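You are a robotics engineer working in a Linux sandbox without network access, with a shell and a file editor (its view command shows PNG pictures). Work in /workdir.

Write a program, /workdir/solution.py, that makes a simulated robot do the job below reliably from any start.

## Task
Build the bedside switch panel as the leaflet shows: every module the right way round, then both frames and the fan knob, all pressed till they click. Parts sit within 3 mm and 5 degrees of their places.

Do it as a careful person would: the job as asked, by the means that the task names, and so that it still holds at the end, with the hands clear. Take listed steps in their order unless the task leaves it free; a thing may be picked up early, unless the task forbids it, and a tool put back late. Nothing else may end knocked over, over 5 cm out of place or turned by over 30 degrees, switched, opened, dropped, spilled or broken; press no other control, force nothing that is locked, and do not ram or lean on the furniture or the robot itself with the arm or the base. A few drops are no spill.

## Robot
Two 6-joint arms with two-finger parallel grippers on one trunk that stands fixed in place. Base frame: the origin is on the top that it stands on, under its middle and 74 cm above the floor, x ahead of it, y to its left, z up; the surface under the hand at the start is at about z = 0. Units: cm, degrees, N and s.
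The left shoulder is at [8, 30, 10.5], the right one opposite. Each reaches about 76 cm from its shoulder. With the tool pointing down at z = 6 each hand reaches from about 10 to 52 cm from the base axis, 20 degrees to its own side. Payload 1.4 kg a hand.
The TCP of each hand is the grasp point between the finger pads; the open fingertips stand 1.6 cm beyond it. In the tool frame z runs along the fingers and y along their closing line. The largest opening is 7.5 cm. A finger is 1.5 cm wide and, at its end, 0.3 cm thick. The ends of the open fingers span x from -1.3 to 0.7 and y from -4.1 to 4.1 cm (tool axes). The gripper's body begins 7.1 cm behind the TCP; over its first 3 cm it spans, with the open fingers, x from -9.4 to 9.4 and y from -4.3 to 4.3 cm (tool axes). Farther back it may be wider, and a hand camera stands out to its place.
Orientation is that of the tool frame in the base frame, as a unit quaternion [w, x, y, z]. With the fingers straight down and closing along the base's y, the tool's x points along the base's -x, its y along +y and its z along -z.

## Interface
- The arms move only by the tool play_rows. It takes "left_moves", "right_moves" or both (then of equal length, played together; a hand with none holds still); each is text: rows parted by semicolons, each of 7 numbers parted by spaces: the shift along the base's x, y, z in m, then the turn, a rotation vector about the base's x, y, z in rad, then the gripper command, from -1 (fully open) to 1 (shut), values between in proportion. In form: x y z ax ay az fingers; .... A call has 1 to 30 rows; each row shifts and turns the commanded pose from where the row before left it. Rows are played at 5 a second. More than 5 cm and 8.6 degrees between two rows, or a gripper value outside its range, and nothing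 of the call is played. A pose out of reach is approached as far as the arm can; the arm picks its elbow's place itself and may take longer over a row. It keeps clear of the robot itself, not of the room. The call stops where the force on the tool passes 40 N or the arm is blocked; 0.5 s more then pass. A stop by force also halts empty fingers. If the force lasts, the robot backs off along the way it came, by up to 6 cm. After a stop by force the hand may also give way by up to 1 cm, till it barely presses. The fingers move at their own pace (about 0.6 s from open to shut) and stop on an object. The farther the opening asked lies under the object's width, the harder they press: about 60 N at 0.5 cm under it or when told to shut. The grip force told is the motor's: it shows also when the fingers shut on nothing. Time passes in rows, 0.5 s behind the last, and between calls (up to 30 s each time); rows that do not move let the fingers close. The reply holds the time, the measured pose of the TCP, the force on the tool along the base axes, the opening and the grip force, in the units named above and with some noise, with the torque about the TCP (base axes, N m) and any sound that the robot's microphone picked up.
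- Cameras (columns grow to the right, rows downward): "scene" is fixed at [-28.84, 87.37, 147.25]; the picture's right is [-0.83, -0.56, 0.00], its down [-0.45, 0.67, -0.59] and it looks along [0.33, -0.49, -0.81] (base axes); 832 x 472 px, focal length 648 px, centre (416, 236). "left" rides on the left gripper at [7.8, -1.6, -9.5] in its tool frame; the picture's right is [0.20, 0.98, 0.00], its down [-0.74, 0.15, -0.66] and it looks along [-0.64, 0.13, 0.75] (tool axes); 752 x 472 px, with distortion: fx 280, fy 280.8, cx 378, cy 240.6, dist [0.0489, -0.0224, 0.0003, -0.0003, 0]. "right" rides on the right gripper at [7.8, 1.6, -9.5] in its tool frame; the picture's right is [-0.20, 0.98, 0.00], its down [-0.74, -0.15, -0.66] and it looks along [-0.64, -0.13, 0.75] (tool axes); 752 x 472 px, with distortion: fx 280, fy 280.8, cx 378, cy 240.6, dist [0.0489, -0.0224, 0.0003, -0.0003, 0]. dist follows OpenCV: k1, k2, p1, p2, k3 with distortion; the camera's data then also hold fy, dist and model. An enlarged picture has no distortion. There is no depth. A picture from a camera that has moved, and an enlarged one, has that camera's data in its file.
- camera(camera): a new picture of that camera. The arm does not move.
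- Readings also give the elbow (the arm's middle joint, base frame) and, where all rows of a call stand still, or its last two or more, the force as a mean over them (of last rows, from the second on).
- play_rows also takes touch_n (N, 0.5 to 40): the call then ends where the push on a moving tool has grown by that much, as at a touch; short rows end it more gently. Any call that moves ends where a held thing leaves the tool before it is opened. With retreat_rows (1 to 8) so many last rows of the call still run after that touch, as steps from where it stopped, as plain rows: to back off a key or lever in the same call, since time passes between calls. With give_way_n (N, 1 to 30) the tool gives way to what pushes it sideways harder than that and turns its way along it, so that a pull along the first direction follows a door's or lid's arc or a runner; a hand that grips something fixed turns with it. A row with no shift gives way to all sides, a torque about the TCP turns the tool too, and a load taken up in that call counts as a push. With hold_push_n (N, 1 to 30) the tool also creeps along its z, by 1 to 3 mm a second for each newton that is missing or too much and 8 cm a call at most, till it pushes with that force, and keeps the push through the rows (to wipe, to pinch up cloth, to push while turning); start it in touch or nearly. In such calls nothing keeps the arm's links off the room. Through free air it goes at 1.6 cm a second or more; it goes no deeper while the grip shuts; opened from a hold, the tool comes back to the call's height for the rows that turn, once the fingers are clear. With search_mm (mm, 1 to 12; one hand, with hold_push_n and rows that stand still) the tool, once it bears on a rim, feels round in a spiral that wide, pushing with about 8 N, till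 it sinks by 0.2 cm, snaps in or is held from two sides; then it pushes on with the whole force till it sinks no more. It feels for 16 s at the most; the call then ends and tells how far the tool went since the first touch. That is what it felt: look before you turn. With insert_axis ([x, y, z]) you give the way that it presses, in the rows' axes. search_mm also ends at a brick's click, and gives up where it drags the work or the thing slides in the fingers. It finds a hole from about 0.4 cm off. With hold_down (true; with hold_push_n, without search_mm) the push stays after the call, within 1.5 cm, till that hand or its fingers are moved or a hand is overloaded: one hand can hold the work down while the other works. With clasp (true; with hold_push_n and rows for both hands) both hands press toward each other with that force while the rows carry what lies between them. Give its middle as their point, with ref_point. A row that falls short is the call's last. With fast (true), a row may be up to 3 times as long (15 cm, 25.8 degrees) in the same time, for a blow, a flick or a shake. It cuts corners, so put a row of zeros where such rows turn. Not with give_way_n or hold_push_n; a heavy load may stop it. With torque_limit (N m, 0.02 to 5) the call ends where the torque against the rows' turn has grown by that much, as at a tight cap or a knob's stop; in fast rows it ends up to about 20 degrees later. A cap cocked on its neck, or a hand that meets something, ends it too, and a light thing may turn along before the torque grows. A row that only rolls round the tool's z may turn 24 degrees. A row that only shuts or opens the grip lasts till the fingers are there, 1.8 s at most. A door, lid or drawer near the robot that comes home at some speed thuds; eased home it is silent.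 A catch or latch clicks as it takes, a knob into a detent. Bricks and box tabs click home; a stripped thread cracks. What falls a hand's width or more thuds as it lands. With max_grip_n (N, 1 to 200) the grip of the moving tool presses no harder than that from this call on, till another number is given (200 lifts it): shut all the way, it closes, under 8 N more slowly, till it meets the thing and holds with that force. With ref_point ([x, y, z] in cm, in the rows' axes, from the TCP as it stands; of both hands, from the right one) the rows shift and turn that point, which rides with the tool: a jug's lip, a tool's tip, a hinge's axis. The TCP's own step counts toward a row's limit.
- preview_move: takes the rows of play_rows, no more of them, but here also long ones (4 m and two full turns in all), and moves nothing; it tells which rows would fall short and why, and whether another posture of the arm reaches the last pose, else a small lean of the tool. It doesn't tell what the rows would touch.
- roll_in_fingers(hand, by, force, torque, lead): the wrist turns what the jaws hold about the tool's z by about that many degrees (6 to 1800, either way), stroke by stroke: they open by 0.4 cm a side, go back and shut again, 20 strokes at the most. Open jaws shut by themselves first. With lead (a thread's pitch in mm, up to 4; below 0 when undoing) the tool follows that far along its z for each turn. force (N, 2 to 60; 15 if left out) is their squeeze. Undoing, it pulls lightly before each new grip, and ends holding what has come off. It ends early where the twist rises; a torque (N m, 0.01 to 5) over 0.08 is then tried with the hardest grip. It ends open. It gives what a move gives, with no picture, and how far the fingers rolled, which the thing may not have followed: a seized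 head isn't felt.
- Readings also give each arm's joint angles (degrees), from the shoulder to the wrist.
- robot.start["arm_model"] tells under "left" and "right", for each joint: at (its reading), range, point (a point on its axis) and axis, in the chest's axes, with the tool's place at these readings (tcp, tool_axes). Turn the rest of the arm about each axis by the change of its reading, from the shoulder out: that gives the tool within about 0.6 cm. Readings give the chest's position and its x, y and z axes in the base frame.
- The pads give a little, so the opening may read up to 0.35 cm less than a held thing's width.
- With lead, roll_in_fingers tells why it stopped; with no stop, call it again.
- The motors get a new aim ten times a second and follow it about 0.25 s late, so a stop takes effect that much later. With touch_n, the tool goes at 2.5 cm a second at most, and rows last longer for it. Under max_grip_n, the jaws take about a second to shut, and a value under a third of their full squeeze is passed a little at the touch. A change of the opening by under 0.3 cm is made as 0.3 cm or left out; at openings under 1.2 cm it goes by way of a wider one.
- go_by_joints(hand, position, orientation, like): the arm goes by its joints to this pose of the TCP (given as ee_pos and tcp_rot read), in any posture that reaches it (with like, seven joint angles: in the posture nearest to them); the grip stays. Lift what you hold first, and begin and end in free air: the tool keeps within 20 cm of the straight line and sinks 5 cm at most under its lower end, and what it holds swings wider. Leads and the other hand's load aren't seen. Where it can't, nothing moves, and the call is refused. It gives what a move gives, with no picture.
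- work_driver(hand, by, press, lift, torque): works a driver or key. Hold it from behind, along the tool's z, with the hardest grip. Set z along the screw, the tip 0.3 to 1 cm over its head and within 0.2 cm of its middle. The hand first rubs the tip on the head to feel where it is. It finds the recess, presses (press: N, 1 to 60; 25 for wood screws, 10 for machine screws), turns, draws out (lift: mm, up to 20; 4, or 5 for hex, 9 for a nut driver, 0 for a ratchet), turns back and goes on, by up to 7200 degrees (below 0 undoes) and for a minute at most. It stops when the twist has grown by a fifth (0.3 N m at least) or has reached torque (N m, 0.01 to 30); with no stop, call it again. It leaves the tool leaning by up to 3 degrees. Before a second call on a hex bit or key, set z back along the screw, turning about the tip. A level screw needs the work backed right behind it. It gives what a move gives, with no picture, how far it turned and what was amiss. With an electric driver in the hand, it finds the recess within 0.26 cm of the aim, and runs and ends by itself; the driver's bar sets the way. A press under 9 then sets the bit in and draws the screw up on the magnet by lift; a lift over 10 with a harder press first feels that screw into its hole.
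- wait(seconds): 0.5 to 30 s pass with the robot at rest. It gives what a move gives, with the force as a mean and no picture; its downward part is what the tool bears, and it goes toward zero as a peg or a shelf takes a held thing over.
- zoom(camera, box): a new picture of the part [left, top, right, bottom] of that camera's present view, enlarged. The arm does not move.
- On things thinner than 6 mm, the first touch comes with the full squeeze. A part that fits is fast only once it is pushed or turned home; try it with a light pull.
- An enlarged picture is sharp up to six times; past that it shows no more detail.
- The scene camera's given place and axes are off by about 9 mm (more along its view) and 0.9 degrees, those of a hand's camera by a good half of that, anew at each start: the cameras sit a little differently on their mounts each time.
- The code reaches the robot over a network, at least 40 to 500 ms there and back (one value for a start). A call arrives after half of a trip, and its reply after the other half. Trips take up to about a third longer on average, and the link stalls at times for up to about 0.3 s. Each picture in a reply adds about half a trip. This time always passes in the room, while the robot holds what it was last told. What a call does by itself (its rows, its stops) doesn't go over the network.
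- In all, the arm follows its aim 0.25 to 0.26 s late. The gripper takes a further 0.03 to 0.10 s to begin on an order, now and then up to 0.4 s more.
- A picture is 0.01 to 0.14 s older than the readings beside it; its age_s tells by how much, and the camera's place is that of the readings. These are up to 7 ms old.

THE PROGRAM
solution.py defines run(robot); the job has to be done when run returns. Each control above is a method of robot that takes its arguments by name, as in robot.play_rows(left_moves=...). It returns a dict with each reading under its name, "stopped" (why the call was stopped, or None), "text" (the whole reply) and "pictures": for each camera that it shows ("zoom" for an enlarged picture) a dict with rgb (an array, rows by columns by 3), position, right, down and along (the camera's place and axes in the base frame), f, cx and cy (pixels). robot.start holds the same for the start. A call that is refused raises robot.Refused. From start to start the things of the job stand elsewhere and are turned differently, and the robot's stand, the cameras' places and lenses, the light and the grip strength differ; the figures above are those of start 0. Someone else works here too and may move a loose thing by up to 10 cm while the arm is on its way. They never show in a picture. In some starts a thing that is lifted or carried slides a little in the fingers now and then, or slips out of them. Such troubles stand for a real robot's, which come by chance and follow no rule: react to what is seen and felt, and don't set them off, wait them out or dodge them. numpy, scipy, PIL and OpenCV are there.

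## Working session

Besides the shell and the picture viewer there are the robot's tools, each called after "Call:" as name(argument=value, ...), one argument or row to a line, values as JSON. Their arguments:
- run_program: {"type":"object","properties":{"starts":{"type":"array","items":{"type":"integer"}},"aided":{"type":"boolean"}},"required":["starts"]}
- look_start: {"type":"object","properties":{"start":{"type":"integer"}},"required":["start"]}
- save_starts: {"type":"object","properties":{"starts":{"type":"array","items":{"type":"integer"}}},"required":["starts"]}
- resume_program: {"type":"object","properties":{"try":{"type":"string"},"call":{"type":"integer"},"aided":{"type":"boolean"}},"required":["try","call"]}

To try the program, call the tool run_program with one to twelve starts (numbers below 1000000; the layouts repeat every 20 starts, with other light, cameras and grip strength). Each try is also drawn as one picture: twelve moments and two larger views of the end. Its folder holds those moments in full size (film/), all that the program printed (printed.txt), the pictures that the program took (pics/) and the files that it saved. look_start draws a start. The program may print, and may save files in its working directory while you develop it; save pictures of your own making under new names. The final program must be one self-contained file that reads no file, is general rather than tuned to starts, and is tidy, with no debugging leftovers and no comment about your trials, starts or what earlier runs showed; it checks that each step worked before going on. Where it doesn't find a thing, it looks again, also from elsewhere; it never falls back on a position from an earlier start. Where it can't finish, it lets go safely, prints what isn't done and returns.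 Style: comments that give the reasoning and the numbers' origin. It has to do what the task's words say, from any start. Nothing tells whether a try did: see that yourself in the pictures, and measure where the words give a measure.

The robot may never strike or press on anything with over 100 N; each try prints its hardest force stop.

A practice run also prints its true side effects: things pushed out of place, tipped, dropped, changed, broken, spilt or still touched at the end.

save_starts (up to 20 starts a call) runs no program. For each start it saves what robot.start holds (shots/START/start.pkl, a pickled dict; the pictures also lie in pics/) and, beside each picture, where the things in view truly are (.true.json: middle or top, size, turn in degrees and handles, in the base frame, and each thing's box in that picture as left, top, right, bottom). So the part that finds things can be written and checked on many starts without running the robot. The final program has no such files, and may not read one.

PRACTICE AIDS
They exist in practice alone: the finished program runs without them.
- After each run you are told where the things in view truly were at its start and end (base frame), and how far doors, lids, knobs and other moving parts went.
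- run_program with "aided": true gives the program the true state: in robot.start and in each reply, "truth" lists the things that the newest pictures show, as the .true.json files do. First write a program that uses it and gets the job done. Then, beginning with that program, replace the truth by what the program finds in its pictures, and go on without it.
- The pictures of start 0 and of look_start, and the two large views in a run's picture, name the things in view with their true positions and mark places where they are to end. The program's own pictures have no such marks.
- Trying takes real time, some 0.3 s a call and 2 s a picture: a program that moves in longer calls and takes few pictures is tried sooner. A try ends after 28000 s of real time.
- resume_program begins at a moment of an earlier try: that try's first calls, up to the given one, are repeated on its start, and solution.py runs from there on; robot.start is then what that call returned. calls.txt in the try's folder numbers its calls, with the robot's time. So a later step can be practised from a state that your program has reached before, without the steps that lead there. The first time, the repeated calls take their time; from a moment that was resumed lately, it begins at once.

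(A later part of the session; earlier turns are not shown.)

```bash
cd /workdir && cat src/p3*.py src/p4*.py
```

```text
# ---------------------------------------------------------------- fitting shapes to pictures

class Thing:
    """A shape at a pose in the base frame."""

    def __init__(self, shape, T, kind=None):
        self.shape, self.T, self.kind = shape, T, kind
        self.sure = False  # of which way its mark points

    @property
    def middle(self):
        return apply(self.T, self.shape.middle[None])[0]


class View:
    """A picture with the camera's pose (T) and a mask of what the fingers leave in sight."""

    def __init__(self, picture, hand, opening):
        self.hand, self.opening, self.rgb = hand, opening, picture["rgb"]
        self.image = self.rgb.astype(np.float32) + 12  # the 12 levels damp the grain in ratios
        self.focal = np.array([picture["f"], picture.get("fy", picture["f"])])
        self.centre = np.array([picture["cx"], picture["cy"]]) - 0.5
        self.distortion = picture.get("dist", (0.0, 0.0))[:2]
        axes = np.stack([picture["right"], picture["down"], picture["along"]], 1)
        self.T = self.told = pose(Rotation.from_matrix(axes).as_matrix(), picture["position"])
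        self.white = np.ones(3, np.float32)
        self.clear = np.pad(np.ones(np.subtract(self.rgb.shape[:2], 6), np.uint8), 3)

    def blur(self):
        """The lens's blur in pixels, by how much a further blur of 1.5 flattens the strongest steps."""
        light = self.image.mean(-1) ** 2
        fine, coarse = (np.hypot(*np.gradient(image)) for image in (light, cv2.GaussianBlur(light, (0, 0), 1.5)))
        steps = (coarse > np.percentile(coarse, 98)) & (fine >= 0.9 * cv2.dilate(fine, np.ones((3, 3))))
        return 1.5 / np.sqrt(np.median(fine[steps] / coarse[steps]) ** 2 - 1)

    def sharpen(self, blur):
        """Makes a soft picture about as crisp as the sharpest cameras' 0.68 pixels, so that scores compare."""
        detail = self.image - cv2.GaussianBlur(self.image, (0, 0), 1)
        self.image = np.maximum(self.image + 2.5 * max(float(blur) ** 2 - 0.68 ** 2, 0) * detail, 0.7 * self.image)

    def mask_fingers(self, seat):
        self.T = seat
        tips, roots = both_fingers(FINGER_OUTLINE[2:7], self.opening), both_fingers(FINGER_ROOT, self.opening)
        pieces = tips + [np.r_[tip[[0, -1]], root] for tip, root in zip(tips, roots)]
        for piece in pieces + [np.concatenate(roots)[1::2]]:
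            hull = cv2.convexHull(self.project(piece).astype(np.int32))
            cv2.fillPoly(self.clear, [hull], 0)
            cv2.polylines(self.clear, [hull], True, 0, 9)

    def project(self, points):
        local = (points - self.T[:3, 3]) @ self.T[:3, :3]
        ray = local[..., :2] / np.maximum(local[..., 2:], 0.1)
        square = np.minimum((ray ** 2).sum(-1, keepdims=True), 3.0)  # the picture's corner is at 2.5
        return ray * (1 + self.distortion[0] * square + self.distortion[1] * square ** 2) * self.focal + self.centre

    def sample(self, pixels, image=None, border=cv2.BORDER_REPLICATE):
        grid = pixels.astype(np.float32).reshape(len(pixels), -1, 2)
        image = self.image if image is None else image
        return cv2.remap(image, grid, None, cv2.INTER_LINEAR, borderMode=border).reshape(*pixels.shape[:-1], -1)

    def shows(self, points, things):
        """Which points are in the picture and hidden neither by the fingers nor by the things."""
        shown = self.sample(self.project(points), self.clear, cv2.BORDER_CONSTANT)[:, 0] > 0
        for thing in things:
            back = inv(thing.T)
            local = apply(back, points)
            ray = apply(back, self.T[None, :3, 3]) - local + 1e-9
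            # Boxes are shrunk a little, so that they don't hide their own edges.
            ends = (thing.shape.boxes[:, :, None] + np.array([0.03, -0.03])[:, None, None] - local) / ray
            enters, leaves = ends.min(1).max(-1), ends.max(1).min(-1)
            shown &= ~((leaves > np.maximum(enters, 0)) & (enters < 1)).any(0)
        return shown


def edges_in_sight(view, thing, others):
    shape = thing.shape
    to_eye = apply(inv(thing.T), view.T[None, :3, 3]) - shape.points
    facing = (shape.normals * to_eye[:, None]).sum(-1) > 0
    index = np.flatnonzero(np.where(shape.rounded, facing[:, 0] != facing[:, 1], facing.any(1)))
    if len(index) == 0:
        return index
    return index[view.shows(apply(thing.T, shape.points[index]), [thing, *others])]


WIDE = 0.1
def probe(view, thing, index, reach):
    """Looks across each edge point, `reach` cm either way, for the three strongest steps in colour.

    Gives their offsets in pixels, their strengths, how the point moves across its edge with each
    of the pose's six numbers, and the pixels per cm there.
    """
    points, along = thing.shape.points[index], thing.shape.along[index]
    moves = [np.broadcast_to(axis, points.shape) for axis in np.eye(3)]
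    moves += [np.radians(np.cross(axis, points)) for axis in np.eye(3)] + [along]
    pixels = view.project(apply(thing.T, points))
    flow = (view.project(apply(thing.T, points + 1e-3 * np.array(moves))) - pixels) / 1e-3
    tangent = flow[6] / (np.linalg.norm(flow[6], axis=1, keepdims=True) + 1e-9)
    normal = tangent[:, ::-1] * [-1, 1]
    slopes = (flow[:6] * normal).sum(-1).T
    scale = np.linalg.norm(slopes[:, :3], axis=1)
    half = int(np.clip(reach * np.median(scale), 2, 40)) + 2
    steps = np.arange(-half, half + 1.0)
    spread = np.linspace(-0.4, 0.4, 5)[:, None, None] * thing.shape.spacing * flow[6]
    profile = view.sample((pixels + spread)[:, :, None] + steps[:, None] * normal[:, None]).mean(0)
    light = profile ** 2  # about the light itself, in which a lens blurs both sides of a step alike
    contrast = np.linalg.norm(light[:, 2:] - light[:, :-2], axis=-1)
    before, here, after = contrast[:, :-2], contrast[:, 1:-1], contrast[:, 2:]
    peak = (here >= before) & (here > after)
    offsets = steps[2:-2] + 0.5 * peak * (before - after) / np.minimum(before - 2 * here + after, -1e-6)
    # As a ratio a step is as strong in shadow as in light; 0.25 in its logarithm stands well over the grain.
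    # A thin line, such as a rocker's outline, has one colour on both sides; a millimetre further out tells.
    at, wide = np.arange(2, len(steps) - 2), max(1, round(WIDE * np.median(scale)))
    ratio = np.min([(np.log(profile[:, np.minimum(at + k, len(steps) - 1)] / profile[:, np.maximum(at - k, 0)]) ** 2).sum(-1)
                    for k in (1, wide)], axis=0)
    strength = peak * ratio / (ratio + 0.25 ** 2)
    best = np.argsort(-strength, axis=1)[:, :3]
    return np.take_along_axis(offsets, best, 1), np.take_along_axis(strength, best, 1), slopes, scale


class Fit:
    """A pose found by `fit`: how well it matches (0 to 1), on how many points, how firmly."""

    def __init__(self, T, score=0.0, count=0, information=np.zeros((6, 6))):
        self.T, self.score, self.count, self.information = T, score, count, information
        # For choosing between poses: one that shows fewer edges is not better for that. Chance alone scores 0.3.
        self.evidence = count * (score - 0.3)


def fit(shape, T, views, others, reaches, slack):
    """Moves a shape from the pose T till its edges lie on the pictures' edges.

    Each round searches as far as the next of `reaches` (cm). `slack` is how far the pose is
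    expected to be off, as a covariance of its six numbers.
    """
    thing, stiffness = Thing(shape, T), inv(slack)
    for reach in reaches:
        sights = [(view, edges_in_sight(view, thing, others)) for view in views]
        found = [probe(view, thing, index, reach) for view, index in sights if len(index) > 3]
        if not found:
            return Fit(T)
        offsets, strength, slopes, scale = (np.concatenate(part) for part in zip(*found))
        strayed, x = gap(T, thing.T), np.zeros(6)
        for part in (0.5, 0.35, 0.25):
            width = np.maximum(part * reach * scale, 0.6)[:, None]
            pull = strength * np.exp(-0.5 * ((offsets - (slopes @ x)[:, None]) / width) ** 2)
            total = pull.sum(1) + 1e-9
            aim = (pull * offsets).sum(1) / total
            weighted = slopes.T * (total / (total + 0.3) / width[:, 0] ** 2)
            information = weighted @ slopes
            x = np.linalg.solve(information + stiffness, weighted @ aim - stiffness @ strayed)
        thing.T = thing.T @ nudge(x)
    width = np.maximum(0.06 * scale, 0.8)[:, None]
    match = (strength * np.exp(-0.5 * ((offsets - (slopes @ x)[:, None]) / width) ** 2)).max(1)
    return Fit(thing.T, match.mean(), len(match), information)


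def slack_of(T, along, up, tilt, turn):
    """The covariance for a thing that lies on a level face: cm along and up, degrees of tilt and turn."""
    axes = np.kron(np.eye(2), T[:3, :3])
    return axes.T @ np.diag(np.square([along, along, up, tilt, tilt, turn])) @ axes


def plan_view(views, area, z, cell, feature):
    """A feature of the pictures, laid on the plane at height z and averaged over the views."""
    xs, ys = (np.arange(low, high, cell) for low, high in zip(*area))
    points = np.stack([*np.meshgrid(xs, ys, indexing="ij"), np.full((len(xs), len(ys)), z)], -1).astype(np.float32)
    field, total = 0.0, 0.0
    for view in views:
        pixels, ray = view.project(points), view.T[:3, 3] - points
        # A view counts by how finely it shows the cell: in full from about 20 cm, looking down.
        weight = np.minimum(1, 20 * ray[..., Z] / (ray ** 2).sum(-1))
        weight *= cv2.erode(view.sample(pixels, view.clear, cv2.BORDER_CONSTANT), np.ones((3, 3)))
        field = field + weight * feature(np.log(view.sample(pixels) / view.white))
        total = total + weight
    return field / (total + 0.15)


def edginess(plan):
    """Each cell's edge as a complex number of twice its direction's angle, so that both signs of a
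    step add up over the views, while grain, moving shadows and edges at other heights cancel out."""
    plan = cv2.GaussianBlur(plan, (0, 0), 0.6)
    slope = np.gradient(plan, axis=0) + 1j * np.gradient(plan, axis=1)
    return -(slope ** 2).sum(-1) / ((np.abs(slope) ** 2).sum(-1) + 0.1 ** 2)


def woodiness(plan):
    """Over 0 on the boards, whose red is more than 1.5 times their blue."""
    return np.clip((plan[..., 0] - plan[..., 2] - 0.4) / 0.15, -0.7, 1)


def best_matches(field, area, cell, points, directions, yaws, count):
    """The level poses at which a pattern of points best matches a field; with `directions`, of edges."""
    size = [fft.next_fast_len(n + int(np.abs(points[:, :2]).max() * 1.5 / cell)) for n in field.shape]
    spectrum = fft.fft2(field.astype(np.complex64), size)
    scores = np.empty((len(yaws), *field.shape), np.float32)
    for k, yaw in enumerate(yaws):
        pattern = np.zeros(size, np.complex64)
        cells = np.round(apply(spin(Z, yaw), points)[:, :2] / cell).astype(int)
        np.add.at(pattern, tuple(cells.T), 1 if directions is None else np.exp(2j * np.radians(directions + yaw)))
        scores[k] = fft.ifft2(spectrum * np.conj(fft.fft2(pattern))).real[:field.shape[0], :field.shape[1]]
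    peaks = np.argwhere([here == cv2.dilate(scores[[k - 1, k, (k + 1) % len(yaws)]].max(0), np.ones((7, 7)))
                         for k, here in enumerate(scores)])
    peaks = peaks[np.argsort(-scores[tuple(peaks.T)])[:count]]
    return [shift(area[0][X] + i * cell, area[0][Y] + j * cell) @ spin(Z, yaws[k]) for k, i, j in peaks]


def search(shape, rest, views, area, yaws, cell, count):
    """The likeliest poses of a shape that lies as in `rest`, by the edges of its top."""
    points, along = apply(rest, shape.points), shape.along @ rest[:3, :3].T
    top = (np.abs(along[:, Z]) < 0.2) & (points[:, Z] > points[:, Z].max() - 0.5)
    field = ndimage.gaussian_filter(plan_view(views, area, points[top, Z].mean(), cell, edginess), 1.0)
    return [T @ rest for T in best_matches(field, area, cell, points[top], heading(along[top]), yaws, count)]


# ---------------------------------------------------------------- where the hands truly are

class Calibration:
    """What parts an arm's readings from the truth: an offset and a sag in each joint, the place of
    the arm's root, and the camera's seat on the hand."""

    # Spreads of the offsets (degrees), the sag (degrees per N m), the root (cm) and of the turn that
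    # the fingers leave open in the seat (degrees). The robot's description has the hand up to 6 degrees
    # off but only some millimetres, so the large offsets are in the wrist.
    SPREAD = np.array([0.7, 0.6, 0.6, 3.0, 1.5, 3.0] + [0.1, 0.1, 0.3] + [0.3, 0.3, 0.5] + [0.3] * 3)

    def __init__(self, hand, start, told_seat):
        self.hand, self.start, self.told_seat, self.finger_seat = hand, start, told_seat, told_seat
        self.white, self.blur = None, None
        self.set_errors(np.zeros(len(self.SPREAD)))

    def set_errors(self, errors):
        self.errors, self.seat = errors, nudge(np.r_[0, 0, 0, errors[12:]]) @ self.finger_seat
        # The root is counted from where it would leave the hand's first position true.
        q = inverse(self.hand, self.start)
        self.root = shift(*(self.start - forward(self.hand, q + self.bend(q)))[:3, 3] + errors[9:12])

    def find_seat(self, views):
        """Finds the camera's seat from where the open fingers stand in its pictures."""
        for view in views:
            view.T = self.told_seat
        guesses = [shift(x, y, z) for x, y, z in itertools.product((-0.4, 0.4), repeat=3)]
        slack = np.diag(np.square([0.6] * 3 + [0.001] * 3))
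        found = max((fit(OPEN_FINGERS, T, views[:3], [], (0.8, 0.5, 0.3), slack) for T in guesses),
                    key=lambda found: found.score)
        found = fit(OPEN_FINGERS, found.T, views, [], (0.3, 0.2, 0.15), slack)
        self.finger_seat = inv(found.T) @ self.told_seat
        self.set_errors(self.errors)
        return found.score

    def find_tone(self, views):
        """Measures the camera's blur, and takes the table's colour, the bulk of the bright pixels, as its white."""
        self.blur = np.median([view.blur() for view in views])
        pixels = np.concatenate([view.image[::8, ::8].reshape(-1, 3) for view in views])
        blue = pixels[:, 2]
        self.white = np.median(pixels[(blue > np.percentile(blue, 75)) & (blue < np.percentile(blue, 97))], axis=0)

    def bend(self, q):
        return self.errors[:6] + np.r_[0, self.errors[6:9], 0, 0] * weight_torques(self.hand, q)

    def true(self, read):
        """The true pose of the tool for a pose that is read."""
        q = inverse(self.hand, read)
        return self.root @ forward(self.hand, q + self.bend(q))

    def joints(self, T):
        """The joint angles that are read when the tool truly is at T."""
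        q = inverse(self.hand, inv(self.root) @ T)
        return q - self.bend(q)

    def rough_joints(self, T):
        """The same without the sag: good to half a degree, and quick for many poses."""
        return inverse(self.hand, inv(self.root) @ T) - self.errors[:6]

    def camera(self, told):
        """The true pose of the camera for a pose that a picture tells."""
        return self.true(told @ inv(self.told_seat)) @ self.seat

    def prepare(self, view):
        view.sharpen(self.blur)
        view.mask_fingers(self.seat)
        view.T, view.white = self.camera(view.told), self.white
        return view


class Sighting:
    """A landmark as one view shows it: its pose from the camera, and a weight for that pose."""

    def __init__(self, view, landmark, found):
        self.view, self.landmark, self.seen = view, landmark, inv(view.T) @ found.T
        # Play in the joints leaves each view about 0.05 cm and 0.15 degrees off on its own.
        lever = np.eye(6)
        lever[:3, 3:] = np.radians(np.cross(np.eye(3), inv(self.seen)[:3, 3]))
        play = lever @ np.diag(np.square([0.05] * 3 + [0.15] * 3)) @ lever.T
        values, vectors = np.linalg.eigh(inv(inv(found.information + 1e-6 * np.eye(6)) + play))
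        self.weight = np.sqrt(np.abs(values))[:, None] * vectors.T


def adjust(calibrations, sightings):
    """Finds the arms' errors and the landmarks' places on the table that best explain all sightings.

    Gives each sighting's misfit, in units of its own spread.
    """
    landmarks = list(dict.fromkeys(sighting.landmark for sighting in sightings))
    places, size = [landmark.T for landmark in landmarks], len(Calibration.SPREAD)
    told = np.array([sighting.view.told for sighting in sightings])
    seen = np.array([sighting.seen for sighting in sightings])
    weights = np.array([sighting.weight for sighting in sightings])
    hands = np.array([sighting.view.hand for sighting in sightings])

    def misfits(x):
        cameras = told.copy()
        for calibration, errors in zip(calibrations, x[:2 * size].reshape(2, size)):
            calibration.set_errors(errors * Calibration.SPREAD)
            mine = hands == calibration.hand
            cameras[mine] = calibration.camera(told[mine])
        for landmark, place, (ahead, left, turn) in zip(landmarks, places, x[2 * size:].reshape(-1, 3)):
            landmark.T = place @ shift(ahead, left) @ spin(Z, turn)
        gaps = gap(cameras @ seen, np.array([sighting.landmark.T for sighting in sightings]))
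        return (weights @ gaps[..., None])[..., 0]

    def residuals(x):
        errors = misfits(x)
        # A sighting that is far off is a wrong one, and is given ever less say.
        errors /= (1 + (errors ** 2).sum(1, keepdims=True) / 16) ** 0.25
        return np.r_[errors.ravel(), x[:2 * size], x[2 * size:] / 10]

    start = np.concatenate([c.errors / Calibration.SPREAD for c in calibrations] + [np.zeros(3 * len(landmarks))])
    return np.linalg.norm(misfits(least_squares(residuals, start, ftol=1e-4).x), axis=1)


def level(T, z):
    """The pose T laid flat at height z."""
    return shift(*T[:2, 3], z) @ spin(Z, heading(T[:3, X]))


def best_fit(shape, poses, views, others, reaches, spreads):
    fits = [fit(shape, T, views, others, reaches, slack_of(T, *spreads)) for T in poses]
    return max(fits, key=lambda found: found.score * min(1, found.count / 60))


def find_panel(view, hints):
    """The empty panel in one view whose camera may still be 2 cm and 6 degrees off."""
    reaches, spreads = (1.5, 1.0, 0.7, 0.5, 0.3, 0.2, 0.2), (2.0, 1.5, 5.0, 4.0)
    poses = search(PANEL, shift(z=PANEL_TOP), [view], ((10, -25), (50, 25)), np.arange(0, 360, 4.0), 0.25, 10)
    best = best_fit(PANEL, poses + hints, [view], [], reaches, spreads)
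    # The slots repeat, so a fit can lock a pitch off, or half a turn.
    for _ in range(2):
        poses = [best.T @ spin(Z, turn) @ shift(step * PITCH, rise)
                 for turn in (0, 180) for step, rise in ((0, 0), (-1, 0), (1, 0), (0, -0.7), (0, 0.7))]
        best = max(best, best_fit(PANEL, poses, [view], [], reaches, spreads), key=lambda found: found.score)
    return best


def near(views, point, distance=40.0):
    return [view for view in views if np.linalg.norm(view.T[:3, 3] - point) < distance]


def find_board(views, hand, panel):
    """The board on one hand's side: roughly by its wood, then by its edges."""
    area = ((8, 0), (58, 52)) if hand == "left" else ((8, -52), (58, 0))
    mine = [view for view in views if view.hand == hand]
    wood = plan_view(mine, area, BOARD_TOP, 0.4, woodiness)
    inside = np.mgrid[-10.9:11:0.2, -12.9:13:0.2, 0:1].reshape(3, -1).T
    flat = best_matches(wood, area, 0.4, inside, None, np.arange(-180, 0, 3.0), 1)[0]
    poses = [flat @ shift(x, y, BOARD_TOP) for x in (-0.6, 0, 0.6) for y in (-0.6, 0, 0.6)]
    found = best_fit(BOARD, poses, mine, [panel], (0.8, 0.5, 0.3, 0.3), (1.0, 0.05, 0.1, 2.0))
    return Thing(BOARD, level(found.T, BOARD_TOP), "board")


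def calibrate(calibrations, views):
    """Calibrates both arms on the panel and the boards. Gives these, or None if the views disagree."""
    def settle(sightings):
        misfits = adjust(list(calibrations.values()), sightings)
        for view in views:
            view.T = calibrations[view.hand].camera(view.told)
        return misfits

    def sight(landmarks, reaches, spreads):
        fits = [(view, mark, fit(mark.shape, mark.T, [view], [other for other in landmarks if other is not mark],
                                 reaches, slack_of(mark.T, *spreads)))
                for mark in landmarks for view in near(views, mark.middle)]
        return [Sighting(view, mark, found) for view, mark, found in fits
                if found.count > 45 and found.score > (0.55 if mark.shape is PANEL else 0.45)]

    for hand, calibration in calibrations.items():
        mine = [view for view in views if view.hand == hand]
        calibration.find_seat(mine)
        calibration.find_tone(mine)
        for view in mine:
            calibration.prepare(view)
    # Views of the panel are tried till each hand has one that leaves no doubt.
    first, best = {}, dict.fromkeys(SIDE, 0.55)
    for view in sorted(views, key=lambda view: np.hypot(*(view.T[:2, 3] - (15, 0)))):
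        if best[view.hand] < 0.78:
            found = find_panel(view, [found.T for _, found in first.values()])
            if found.score > best[view.hand] and found.count > 170:
                first[view.hand], best[view.hand] = (view, found), found.score
    if len(first) < 2:
        return None
    panel = Thing(PANEL, level(first["left"][1].T, PANEL_TOP), "panel")
    settle([Sighting(view, panel, found) for view, found in first.values()])
    settle(sight([panel], (0.8, 0.6, 0.4, 0.3, 0.2), (0.7, 0.5, 1.5, 1.5)))
    landmarks = [panel] + [find_board(views, hand, panel) for hand in SIDE]
    settle(sight(landmarks, (0.5, 0.3, 0.2), (0.3, 0.2, 0.7, 0.7)))
    sightings = sight(landmarks, (0.3, 0.2), (0.2, 0.15, 0.5, 0.5))
    misfits = settle(sightings)
    agreed = [s.view.hand for s, misfit in zip(sightings, misfits) if s.landmark is panel and misfit < 6]
    calibrate.info = misfits, agreed
    return landmarks if min(agreed.count(hand) for hand in SIDE) >= 3 else None
```

```bash
cd /workdir && cat src/p5*.py src/p7*.py
```

```text
# ---------------------------------------------------------------- finding the parts

class Kind:
    """A kind of part: its shape, the colour of its cap and the marks on its face.

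    A colour is three logarithms against the table's white: brightness, red over blue, and green
    over these two. A mark is x, y, width, length, and how much lighter it is than the face.
    """

    def __init__(self, shape, colour, marks=(), turns=(0, 180)):
        self.shape, self.colour, self.marks, self.turns = shape, np.array(colour), marks, turns


# Colours and marks are measured in close pictures of the parts.
SWITCH_MARKS = [(0, 1.43, 1.25, 0.56, 1.0), (0, -0.9, 1.5, 0.55, 0.3)]
QUARTERS = (0, 90, 180, 270)
KINDS = {
    "lamp": Kind(SINGLE, (-1.9, 0.1, 0.05), SWITCH_MARKS),
    "privacy": Kind(SINGLE, (-1.1, 1.6, -0.45), SWITCH_MARKS),
    "service": Kind(SINGLE, (-1.0, -0.65, 0.9), SWITCH_MARKS),
    "charger": Kind(SINGLE, (-0.7, -1.35, 0.05), [(0, 1.44, 1.55, 0.7, -1.0), (0, 0.32, 1.55, 0.7, -1.0),
                                                  (0, -1.2, 1.2, 0.55, 0.4)]),
    "blank": Kind(SINGLE, (0.0, 0.0, 0.0)),
    "socket": Kind(SOCKET, (-0.08, 0.23, 0.07), [(0, 1.12, 0.7, 0.7, -1.0), (-1.06, -1.0, 0.53, 0.53, -1.0),
                                                 (1.06, -1.0, 0.53, 0.53, -1.0)], QUARTERS),
    "regulator": Kind(REGULATOR, (-0.5, -0.1, 0.0), [(0, 1.9, 2.65, 0.42, 1.0)], QUARTERS),
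    "frame": Kind(FRAME, (-2.0, 0.3, 0.08)),
    "knob": Kind(KNOB, (0.0, 0.0, 0.0), turns=range(0, 360, 15)),
}
BODY_COLOUR = np.array([-0.85, -0.13, 0.0])
SIDES_OF_TABLE = {"left": ((2, -4), (54, 54)), "right": ((2, -54), (54, 4))}  # as far as the arms can take things


def lay(shape, turn):
    """The pose in which a shape, turned so, lies on the plane z = 0 with its middle over the origin."""
    return shift(*-apply(turn, shape.middle[None])[0, :2], -apply(turn, shape.corners)[:, Z].min()) @ turn


def ways_to_lie(shape, fallen):
    """The turns in which a shape lies still, but for half turns about its own z."""
    if shape is FRAME:
        return [np.eye(4)]
    if shape is KNOB:
        return [np.eye(4)] + [spin(Y, 90)] * fallen
    on_side = [spin(Y, LYING)] * (fallen or shape is SINGLE)
    return [np.eye(4)] + on_side + [spin(X, ON_END), spin(Y, 180)] * fallen


def colour_on_top(thing, corners, views, others):
    """The colour of the face of one of a thing's boxes that looks up, or None if no view shows it."""
    axis = np.abs(thing.T[Z, :3]).argmax()
    ranges = [np.linspace(low + 0.25, high - 0.25, 5) for low, high in corners.T]
    ranges[axis] = corners[int(thing.T[Z, axis] > 0), axis]
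    points = apply(thing.T, np.stack(np.meshgrid(*ranges), -1).reshape(-1, 3))
    samples = np.concatenate([(view.sample(view.project(points)) / view.white)[view.shows(points, [thing, *others])]
                              for view in views])
    if len(samples) < 8:
        return None
    red, green, blue = np.log(samples).T
    return np.median([(red + green + blue) / 3, red - blue, green - (red + blue) / 2], axis=1)


def colour_misfit(seen, colour):
    """How far a colour is from the expected one, in units of its spread.

    A face in shadow is lit by the boards alone: up to a unit darker, and yellower with that.
    """
    if seen is None:
        return 0.0
    shade = np.clip(colour[0] - seen[0], 0, 1.2)
    spread = np.array([0.3, 0.1, 0.05]) + np.abs(colour) * [0.05, 0.2, 0.15] + 0.08 * (colour[0] < -1.5)
    return np.linalg.norm([*(seen - colour - shade * np.array([-1, 0.3, 0.08])) / spread, shade])


def read_mark(part, views, others):
    """Turns a part's pose so that its mark points along y, and notes whether that is sure."""
    kind = KINDS[part.kind]
    if not kind.marks:
        part.sure = True
        return
    half = part.shape.boxes[0, 1, :2] - 0.1
    face = np.stack([*np.meshgrid(*(np.linspace(-h, h, int(h / 0.05)) for h in half)), np.zeros((half[::-1] / 0.05).astype(int))], -1)
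    evidence = np.zeros(len(kind.turns))
    for view in views:
        eye = apply(inv(part.T), view.T[None, :3, 3])[0]
        detail = view.focal[0] * eye[Z] / (eye @ eye)  # pixels per cm on the face, where it is foreshortened most
        points = apply(part.T, face.reshape(-1, 3))
        shown = view.shows(points, [part, *others]).reshape(face.shape[:2]).astype(float)
        if detail < 3 or shown.mean() < 0.6:
            continue

        def local(values):
            """Without what changes slowly, as shadows do."""
            around = ndimage.gaussian_filter(values * shown, 5) / (ndimage.gaussian_filter(shown, 5) + 1e-6)
            return (values - around) * shown

        seen = local(np.log(view.sample(view.project(points))).mean(-1).reshape(shown.shape))
        for k, turn in enumerate(kind.turns):
            x, y, _ = np.moveaxis(apply(spin(Z, -turn), face), -1, 0)
            marks = local(sum(light * ((abs(x - mx) < width / 2) & (abs(y - my) < length / 2))
                              for mx, my, width, length, light in kind.marks))
            evidence[k] += min(1, detail / 10) * (seen * marks).sum() / (np.linalg.norm(seen) * np.linalg.norm(marks) + 1e-6)
    second, best = np.argsort(evidence)[-2:]
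    lead = evidence[best] - evidence[second]
    if lead > (0.3 if part.sure else 0.05):
        part.T, part.sure = part.T @ spin(Z, kind.turns[best]), lead > 0.3


def floor_at(points, bases):
    """The height of the table, or of the board or panel on it, under each point."""
    height = np.zeros(len(points))
    for base in bases:
        inside = (np.abs(apply(inv(base.T), points)[:, :2]) < base.shape.boxes[0, 1, :2]).all(1)
        height = np.maximum(height, inside * base.T[Z, 3])
    return height


def refit(shape, T, views, others, bases, reaches, along, turn):
    """Fits a loose part that lies about at T: flat on its floor, or else leaning over that floor's edge."""
    points = apply(T, shape.points)
    floors = floor_at(points, bases)
    found = fit(shape, T, views, others, reaches, slack_of(T, along, 0.1, 0.4, turn))
    if np.ptp(floors) > 0:
        middle = points.mean(0)
        base = max(bases, key=lambda base: floor_at(points, [base]).mean())
        out = apply(inv(base.T), middle[None])[0, :2] / base.shape.boxes[0, 1, :2]
        axis = np.abs(out).argmax()
        edge = np.cross(UP, base.T[:3, axis] * np.sign(out[axis]))
        # A part of 2 to 3 cm on a step of 0.8 cm leans by up to some 35 degrees.
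        for lean in (0, 10, 20, 30):
            leaning = shift(*middle) @ nudge(np.r_[0, 0, 0, lean * edge]) @ shift(*-middle) @ T
            points = apply(leaning, shape.points)
            leaning = shift(z=(floor_at(points, bases) - points[:, Z]).max()) @ leaning
            other = fit(shape, leaning, views, others, (reaches[0], *reaches), slack_of(leaning, along + 0.2, 0.3, 6, turn + 3))
            if other.score > found.score + 0.03:
                found = other
    return found


def overlap(a, b):
    """Whether two things would lie in each other."""
    def within(inner, outer):
        points = apply(inv(outer.T) @ inner.T, 0.8 * inner.shape.points + 0.2 * inner.shape.middle)
        if inner.shape is FRAME:
            points = apply(inv(outer.T) @ inner.T, inner.shape.points)
        return ((points > outer.shape.boxes[:, :1]) & (points < outer.shape.boxes[:, 1:])).all(-1).any()

    distance = np.linalg.norm(a.middle - b.middle)
    return distance < a.shape.radius + b.shape.radius and (distance < 1.5 or within(a, b) or within(b, a))


def colour_misfits(thing, names, views, others):
    """How badly a thing's colours go with each of the named kinds."""
    cap, body = thing.shape.boxes[0], thing.shape.boxes[1]
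    module = thing.shape not in (FRAME, KNOB)
    grey = colour_misfit(colour_on_top(thing, body, views, others), BODY_COLOUR) if module and thing.T[Z, Z] < 0.7 else 0.0
    seen = colour_on_top(thing, cap, views, others)
    return np.hypot([3.0 if seen is None else colour_misfit(seen, KINDS[name].colour) for name in names], grey)


def agreement(thing, views, others):
    """How well a thing's edges show, each view being allowed the millimetre that it may be off."""
    slack = np.diag(np.square([0.1] * 3 + [0.5] * 3))
    fits = [fit(thing.shape, thing.T, [view], others, (0.25,), slack) for view in views]
    return sum(found.score * found.count for found in fits) / (sum(found.count for found in fits) + 20)


def candidates(views, area, wanted, known, bases, fallen):
    """Things in an area that may be of the wanted kinds (a list), each with its merit.

    With `fallen` it also tries the ways and places in which only a part that fell would lie.
    """
    for shape in (FRAME, SOCKET, SINGLE, KNOB):
        names = sorted({name for name in wanted if np.array_equal(KINDS[name].shape.boxes[0], shape.boxes[0])})
        floors = [REST_TOP] * (shape is FRAME) + [0, BOARD_TOP] * (fallen or shape is not FRAME) + [PANEL_TOP] * fallen
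        for turn, floor in itertools.product(ways_to_lie(shape, fallen) if names else (), floors):
            span = 360 if abs(turn[Z, Z]) < 0.5 else {SOCKET: 90, KNOB: 1}.get(shape, 180)
            yaws = np.arange(0, span, 15 / shape.radius)  # steps that move its corners by a quarter of a cm
            tries = 5 + 2 * sum(map(wanted.count, names))
            for T in search(shape, shift(z=floor) @ lay(shape, turn), views, area, yaws, 0.15, 120):
                thing = Thing(shape, T)
                close = near(views, thing.middle, 36)
                if (not close or floor not in (REST_TOP, *floor_at(apply(T, shape.corners), bases))
                        or any(overlap(thing, other) for other in known)
                        or colour_misfits(thing, names, close, known).min() > 7):
                    continue
                thing.T = refit(shape, T, close, known, bases, (0.5, 0.3, 0.2), 0.3, 4).T
                score = agreement(thing, close, known)
                for name, misfit in zip(names, colour_misfits(thing, names, close, known)):
                    yield score - 0.04 * misfit, Thing(KINDS[name].shape, thing.T, name)
                tries -= 1
                if not tries:
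                    break


def find_parts(views, hands, wanted, known, bases, fallen, refuted):
    """Finds as many as it can of the wanted kinds of part on these hands' sides, clear of the known things.

    A find counts for less each time that a close look has refuted one like it.
    """
    def doubts(part):
        return sum(other.kind == part.kind and np.linalg.norm(other.middle - part.middle) < 0.7
                   and other.T[:3, Z] @ part.T[:3, Z] > 0.95 for other in refuted)

    options = [(merit - 0.12 * doubts(part), part) for hand in hands
               for merit, part in candidates(views, SIDES_OF_TABLE[hand], wanted, known, bases, fallen)]
    parts, wanted = [], list(wanted)
    for merit, part in sorted(options, key=lambda option: -option[0]):
        # Parts reach 0.45 to 0.75; grain, shadows and other things' edges about 0.25.
        if merit > 0.32 and part.kind in wanted and not any(overlap(part, other) for other in parts):
            wanted.remove(part.kind)
            part.merit = merit
            parts.append(part)
    for part in parts:
        read_mark(part, near(views, part.middle, 36), [other for other in parts + known if other is not part])
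    return parts


# ---------------------------------------------------------------- choosing grasps
# Half of the modules lie on their sides, and neither hand reaches every slot or turns every way. So
# a part may have to be put down and taken anew on its way; the planner finds the cheapest such chain.

PLAY = 1.1  # how much wider than a part the fingers open round it
HOVER = 4.3  # from here a module's foot clears its neighbours' caps by a centimetre


class Grasps:
    """Ways to hold a shape: poses of the tool in its axes, with their widths and costs.

    `last` marks those with which the part can be put in: by its ends, as the row has no room beside it.
    """

    def __init__(self, entries):
        self.poses, self.width, self.cost, self.last = map(np.array, zip(*entries))


def grasps_of(shape, all_ways):
    """Grasps at every lean round the closing lines that suit a shape; with `all_ways` also awkward ones."""
    width, length, _ = np.ptp(shape.corners, axis=0)
    cap = (0, 0, -0.5)
    if shape is KNOB:
        lines = [(spin(Z, yaw), (0, 0, -0.8), 2 * KNOB_RADIUS, 0, True) for yaw in range(0, 180, 15)]
    elif shape is FRAME:
        lines = [(np.eye(4), (0, 0, -0.2), length, 0, True)]
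    else:
        lines = [(np.eye(4), cap, length, 0, True)]
        if all_ways or shape is not SINGLE:
            lines.append((spin(Z, 90), cap, width, 0.3, False))
        if all_ways and shape is not REGULATOR:
            lines.append((spin(X, 90), (0, 0, -MODULE_HEIGHT / 2), MODULE_HEIGHT, 0.5, False))
    entries = []
    for (axes, centre, across, cost, last), lean, flip in itertools.product(lines, np.arange(-180, 180, 5.0), (0, 180)):
        # From above the pads end short of a cap's lower edge, to stay clear of the panel; from the side they go deeper.
        past = 0.25 + 0.35 * np.sin(np.radians(lean)) ** 2 if abs(lean) <= 130 else 0.15
        grasp = shift(*centre) @ axes @ spin(Y, 180 - lean) @ spin(Z, flip) @ shift(z=past - TIP)
        entries.append((grasp, across, cost, last and abs(lean) <= 45))
    return Grasps(entries)


def grasp_costs(arm, ground, places, grasps, spare, tight=False):
    """What it costs to hold a part at each place with each grasp; endless where the arm can't.

    `spare` is how many degrees every joint must have left. With `tight` the margins may be used up.
    """
    costs = np.full((len(places), len(grasps.poses)), np.inf)
    sink = places[:, Z] @ grasps.poses[:, :, Z].T
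    level = places[:, Z] @ grasps.poses[:, :, Y].T
    away = np.hypot(*(places[:, :2, 3] - arm_root(arm.hand)[:2]).T)[:, None]
    i, j = np.nonzero((sink < -0.5) & (abs(level) < 0.55) & (away > 8) & (away < 64))
    T = places[i] @ grasps.poses[j]
    q = arm.calibration.rough_joints(T)
    reached = leeway(q) > spare
    i, j, T, q = (part[reached] for part in (i, j, T, q))
    both = np.array([q, arm.calibration.rough_joints(shift(z=HOVER) @ T)])
    left = (leeway(both) + [[0], [1 + 3 * tight]]).min(0)
    for barred in arm.barred:
        left[(abs(both - barred).max(-1) < 7).any(0)] = 0
    room = np.full(len(T), -1.0)
    for width in np.unique(grasps.width):
        index = np.flatnonzero((grasps.width[j] == width) & (left > spare))
        for chunk in np.array_split(index, len(index) // 3000 + 1):
            room[chunk] = ground.room_for_hand(arm.hand, T[chunk], width + PLAY) + 0.3 * tight
            chunk = chunk[room[chunk] > 0]
            room[chunk] = np.minimum(room[chunk], room_from_robot(arm.hand, both[:, chunk]).min(0) + 1.0 * tight)
    lean = np.degrees(np.arccos(np.minimum(-sink[i, j], 1)))
    cost = grasps.cost[j] + (lean / 60) ** 2 + 0.5 * np.exp(-left / 4) + 0.4 * np.exp(-np.maximum(room, 0) / 0.3)
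    costs[i, j] = np.where(room > 0, cost, np.inf)
    return costs


def free_spots(ground, shape):
    """Spots on the table and the boards where a shape has level room all round, some 5 cm apart."""
    reach = np.linalg.norm((shape.corners - shape.middle)[:, :2], axis=1).max() + 0.7
    disc = cv2.getStructuringElement(cv2.MORPH_ELLIPSE, (2 * round(reach / Ground.CELL) + 1,) * 2)
    flat = (cv2.dilate(ground.heights, disc) == cv2.erode(ground.heights, disc)) & (ground.heights < BOARD_TOP + 0.05)
    openness = ndimage.distance_transform_edt(ground.heights < BOARD_TOP + 0.05) * flat
    x, y = np.indices(Ground.SIZE) * Ground.CELL + Ground.CORNER[:, None, None]
    openness[(x < 5) | (abs(y) > 42)] = 0  # stay well in from the table's edges
    spots = []
    while openness.max() > 0:
        best = np.unravel_index(openness.argmax(), Ground.SIZE)
        spots.append((x[best], y[best], ground.heights[best]))
        openness[np.hypot(x - x[best], y - y[best]) < 4] = 0
    return np.array(spots).reshape(-1, 3)


def free_places(ground, part):
    """Poses in which a part can be put down: upright, or on its side if it has to be turned over."""
    turns = [np.eye(4)]
    if part.T[Z, Z] < 0.5 and part.shape not in (FRAME, KNOB):
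        turns += [spin(Y, LYING), spin(Y, -LYING)]
    yaws = spin(Z, np.arange(0, 360, 90.0 if part.shape is KNOB else 30.0))
    spots = shift(*free_spots(ground, part.shape).T)
    return (spots[:, None, None] @ yaws[:, None] @ [lay(part.shape, turn) for turn in turns]).reshape(-1, 4, 4)


class Step:
    """One pick and place: which arm, its grasp and that grasp's width, where to, and whether that is the goal."""

    def __init__(self, cost, arm, grasp, width, place, last):
        self.cost, self.arm, self.grasp, self.width, self.place, self.last = cost, arm, grasp, width, place, last


def plan(arms, ground, part, goals, all_ways, tight):
    """The first step of the cheapest way to bring a part to one of the goals, or None."""
    grasps, goals = grasps_of(part.shape, all_ways), np.array(goals)

    def costs(places, spare, tight=False):
        return np.concatenate([grasp_costs(arm, ground, places, grasps, spare, tight) for arm in arms], axis=1)

    def step(total, place, last):
        best = total.argmin()
        arm, grasp = divmod(best, len(grasps.poses))
        return Step(total[best], arms[arm], grasps.poses[grasp], grasps.width[grasp], place[best], last)

    take = costs(part.T[None], 2.0, tight)[0]
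    if not np.isfinite(take).any():
        return None
    # Leaning counts the more where the part is pressed in.
    put = costs(goals, 3.0) * 4 + np.tile(np.where(grasps.last, 0, np.inf), len(arms))
    best = step(take + put.min(0), goals[put.argmin(0)], True)
    extra = 2.0  # the cost of putting a part down and taking it anew
    if best.cost > take.min() + put.min() + extra:
        places = free_places(ground, part)
        hold = costs(places, 5.0)
        detour = sum(np.linalg.norm(places[:, :3, 3] - end[:3, 3], axis=1) for end in (part.T, goals[0])) / 100
        onward = put.min(0)
        for _ in range(3):
            via = hold + ((hold + onward).min(1) + detour + extra)[:, None]
            onward = via.min(0)
            best = min(best, step(take + onward, places[via.argmin(0)], False), key=lambda option: option.cost)
    return best if np.isfinite(best.cost) else None


def plan_aside(arms, ground, part, grasps, held, away_from):
    """The cheapest step that puts a part down anywhere 9 cm or more from a point, or None."""
    places = free_places(ground, part)
    places = places[np.linalg.norm(places[:, :3, 3] - away_from, axis=1) > 9]
    steps = []
    for arm in arms if len(places) else ():
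        total = grasp_costs(arm, ground, places, grasps, 3.0) + (places[:, Z, Z] < 0.5)[:, None]
        total += np.linalg.norm(places[:, :3, 3] - part.middle, axis=1)[:, None] / 50
        if not held:
            total += grasp_costs(arm, ground, part.T[None], grasps, 2.0)
        place, grasp = np.unravel_index(total.argmin(), total.shape)
        if np.isfinite(total.min()):
            steps.append(Step(total.min(), arm, grasps.poses[grasp], grasps.width[grasp], places[place], False))
    return min(steps, key=lambda step: step.cost, default=None)
```

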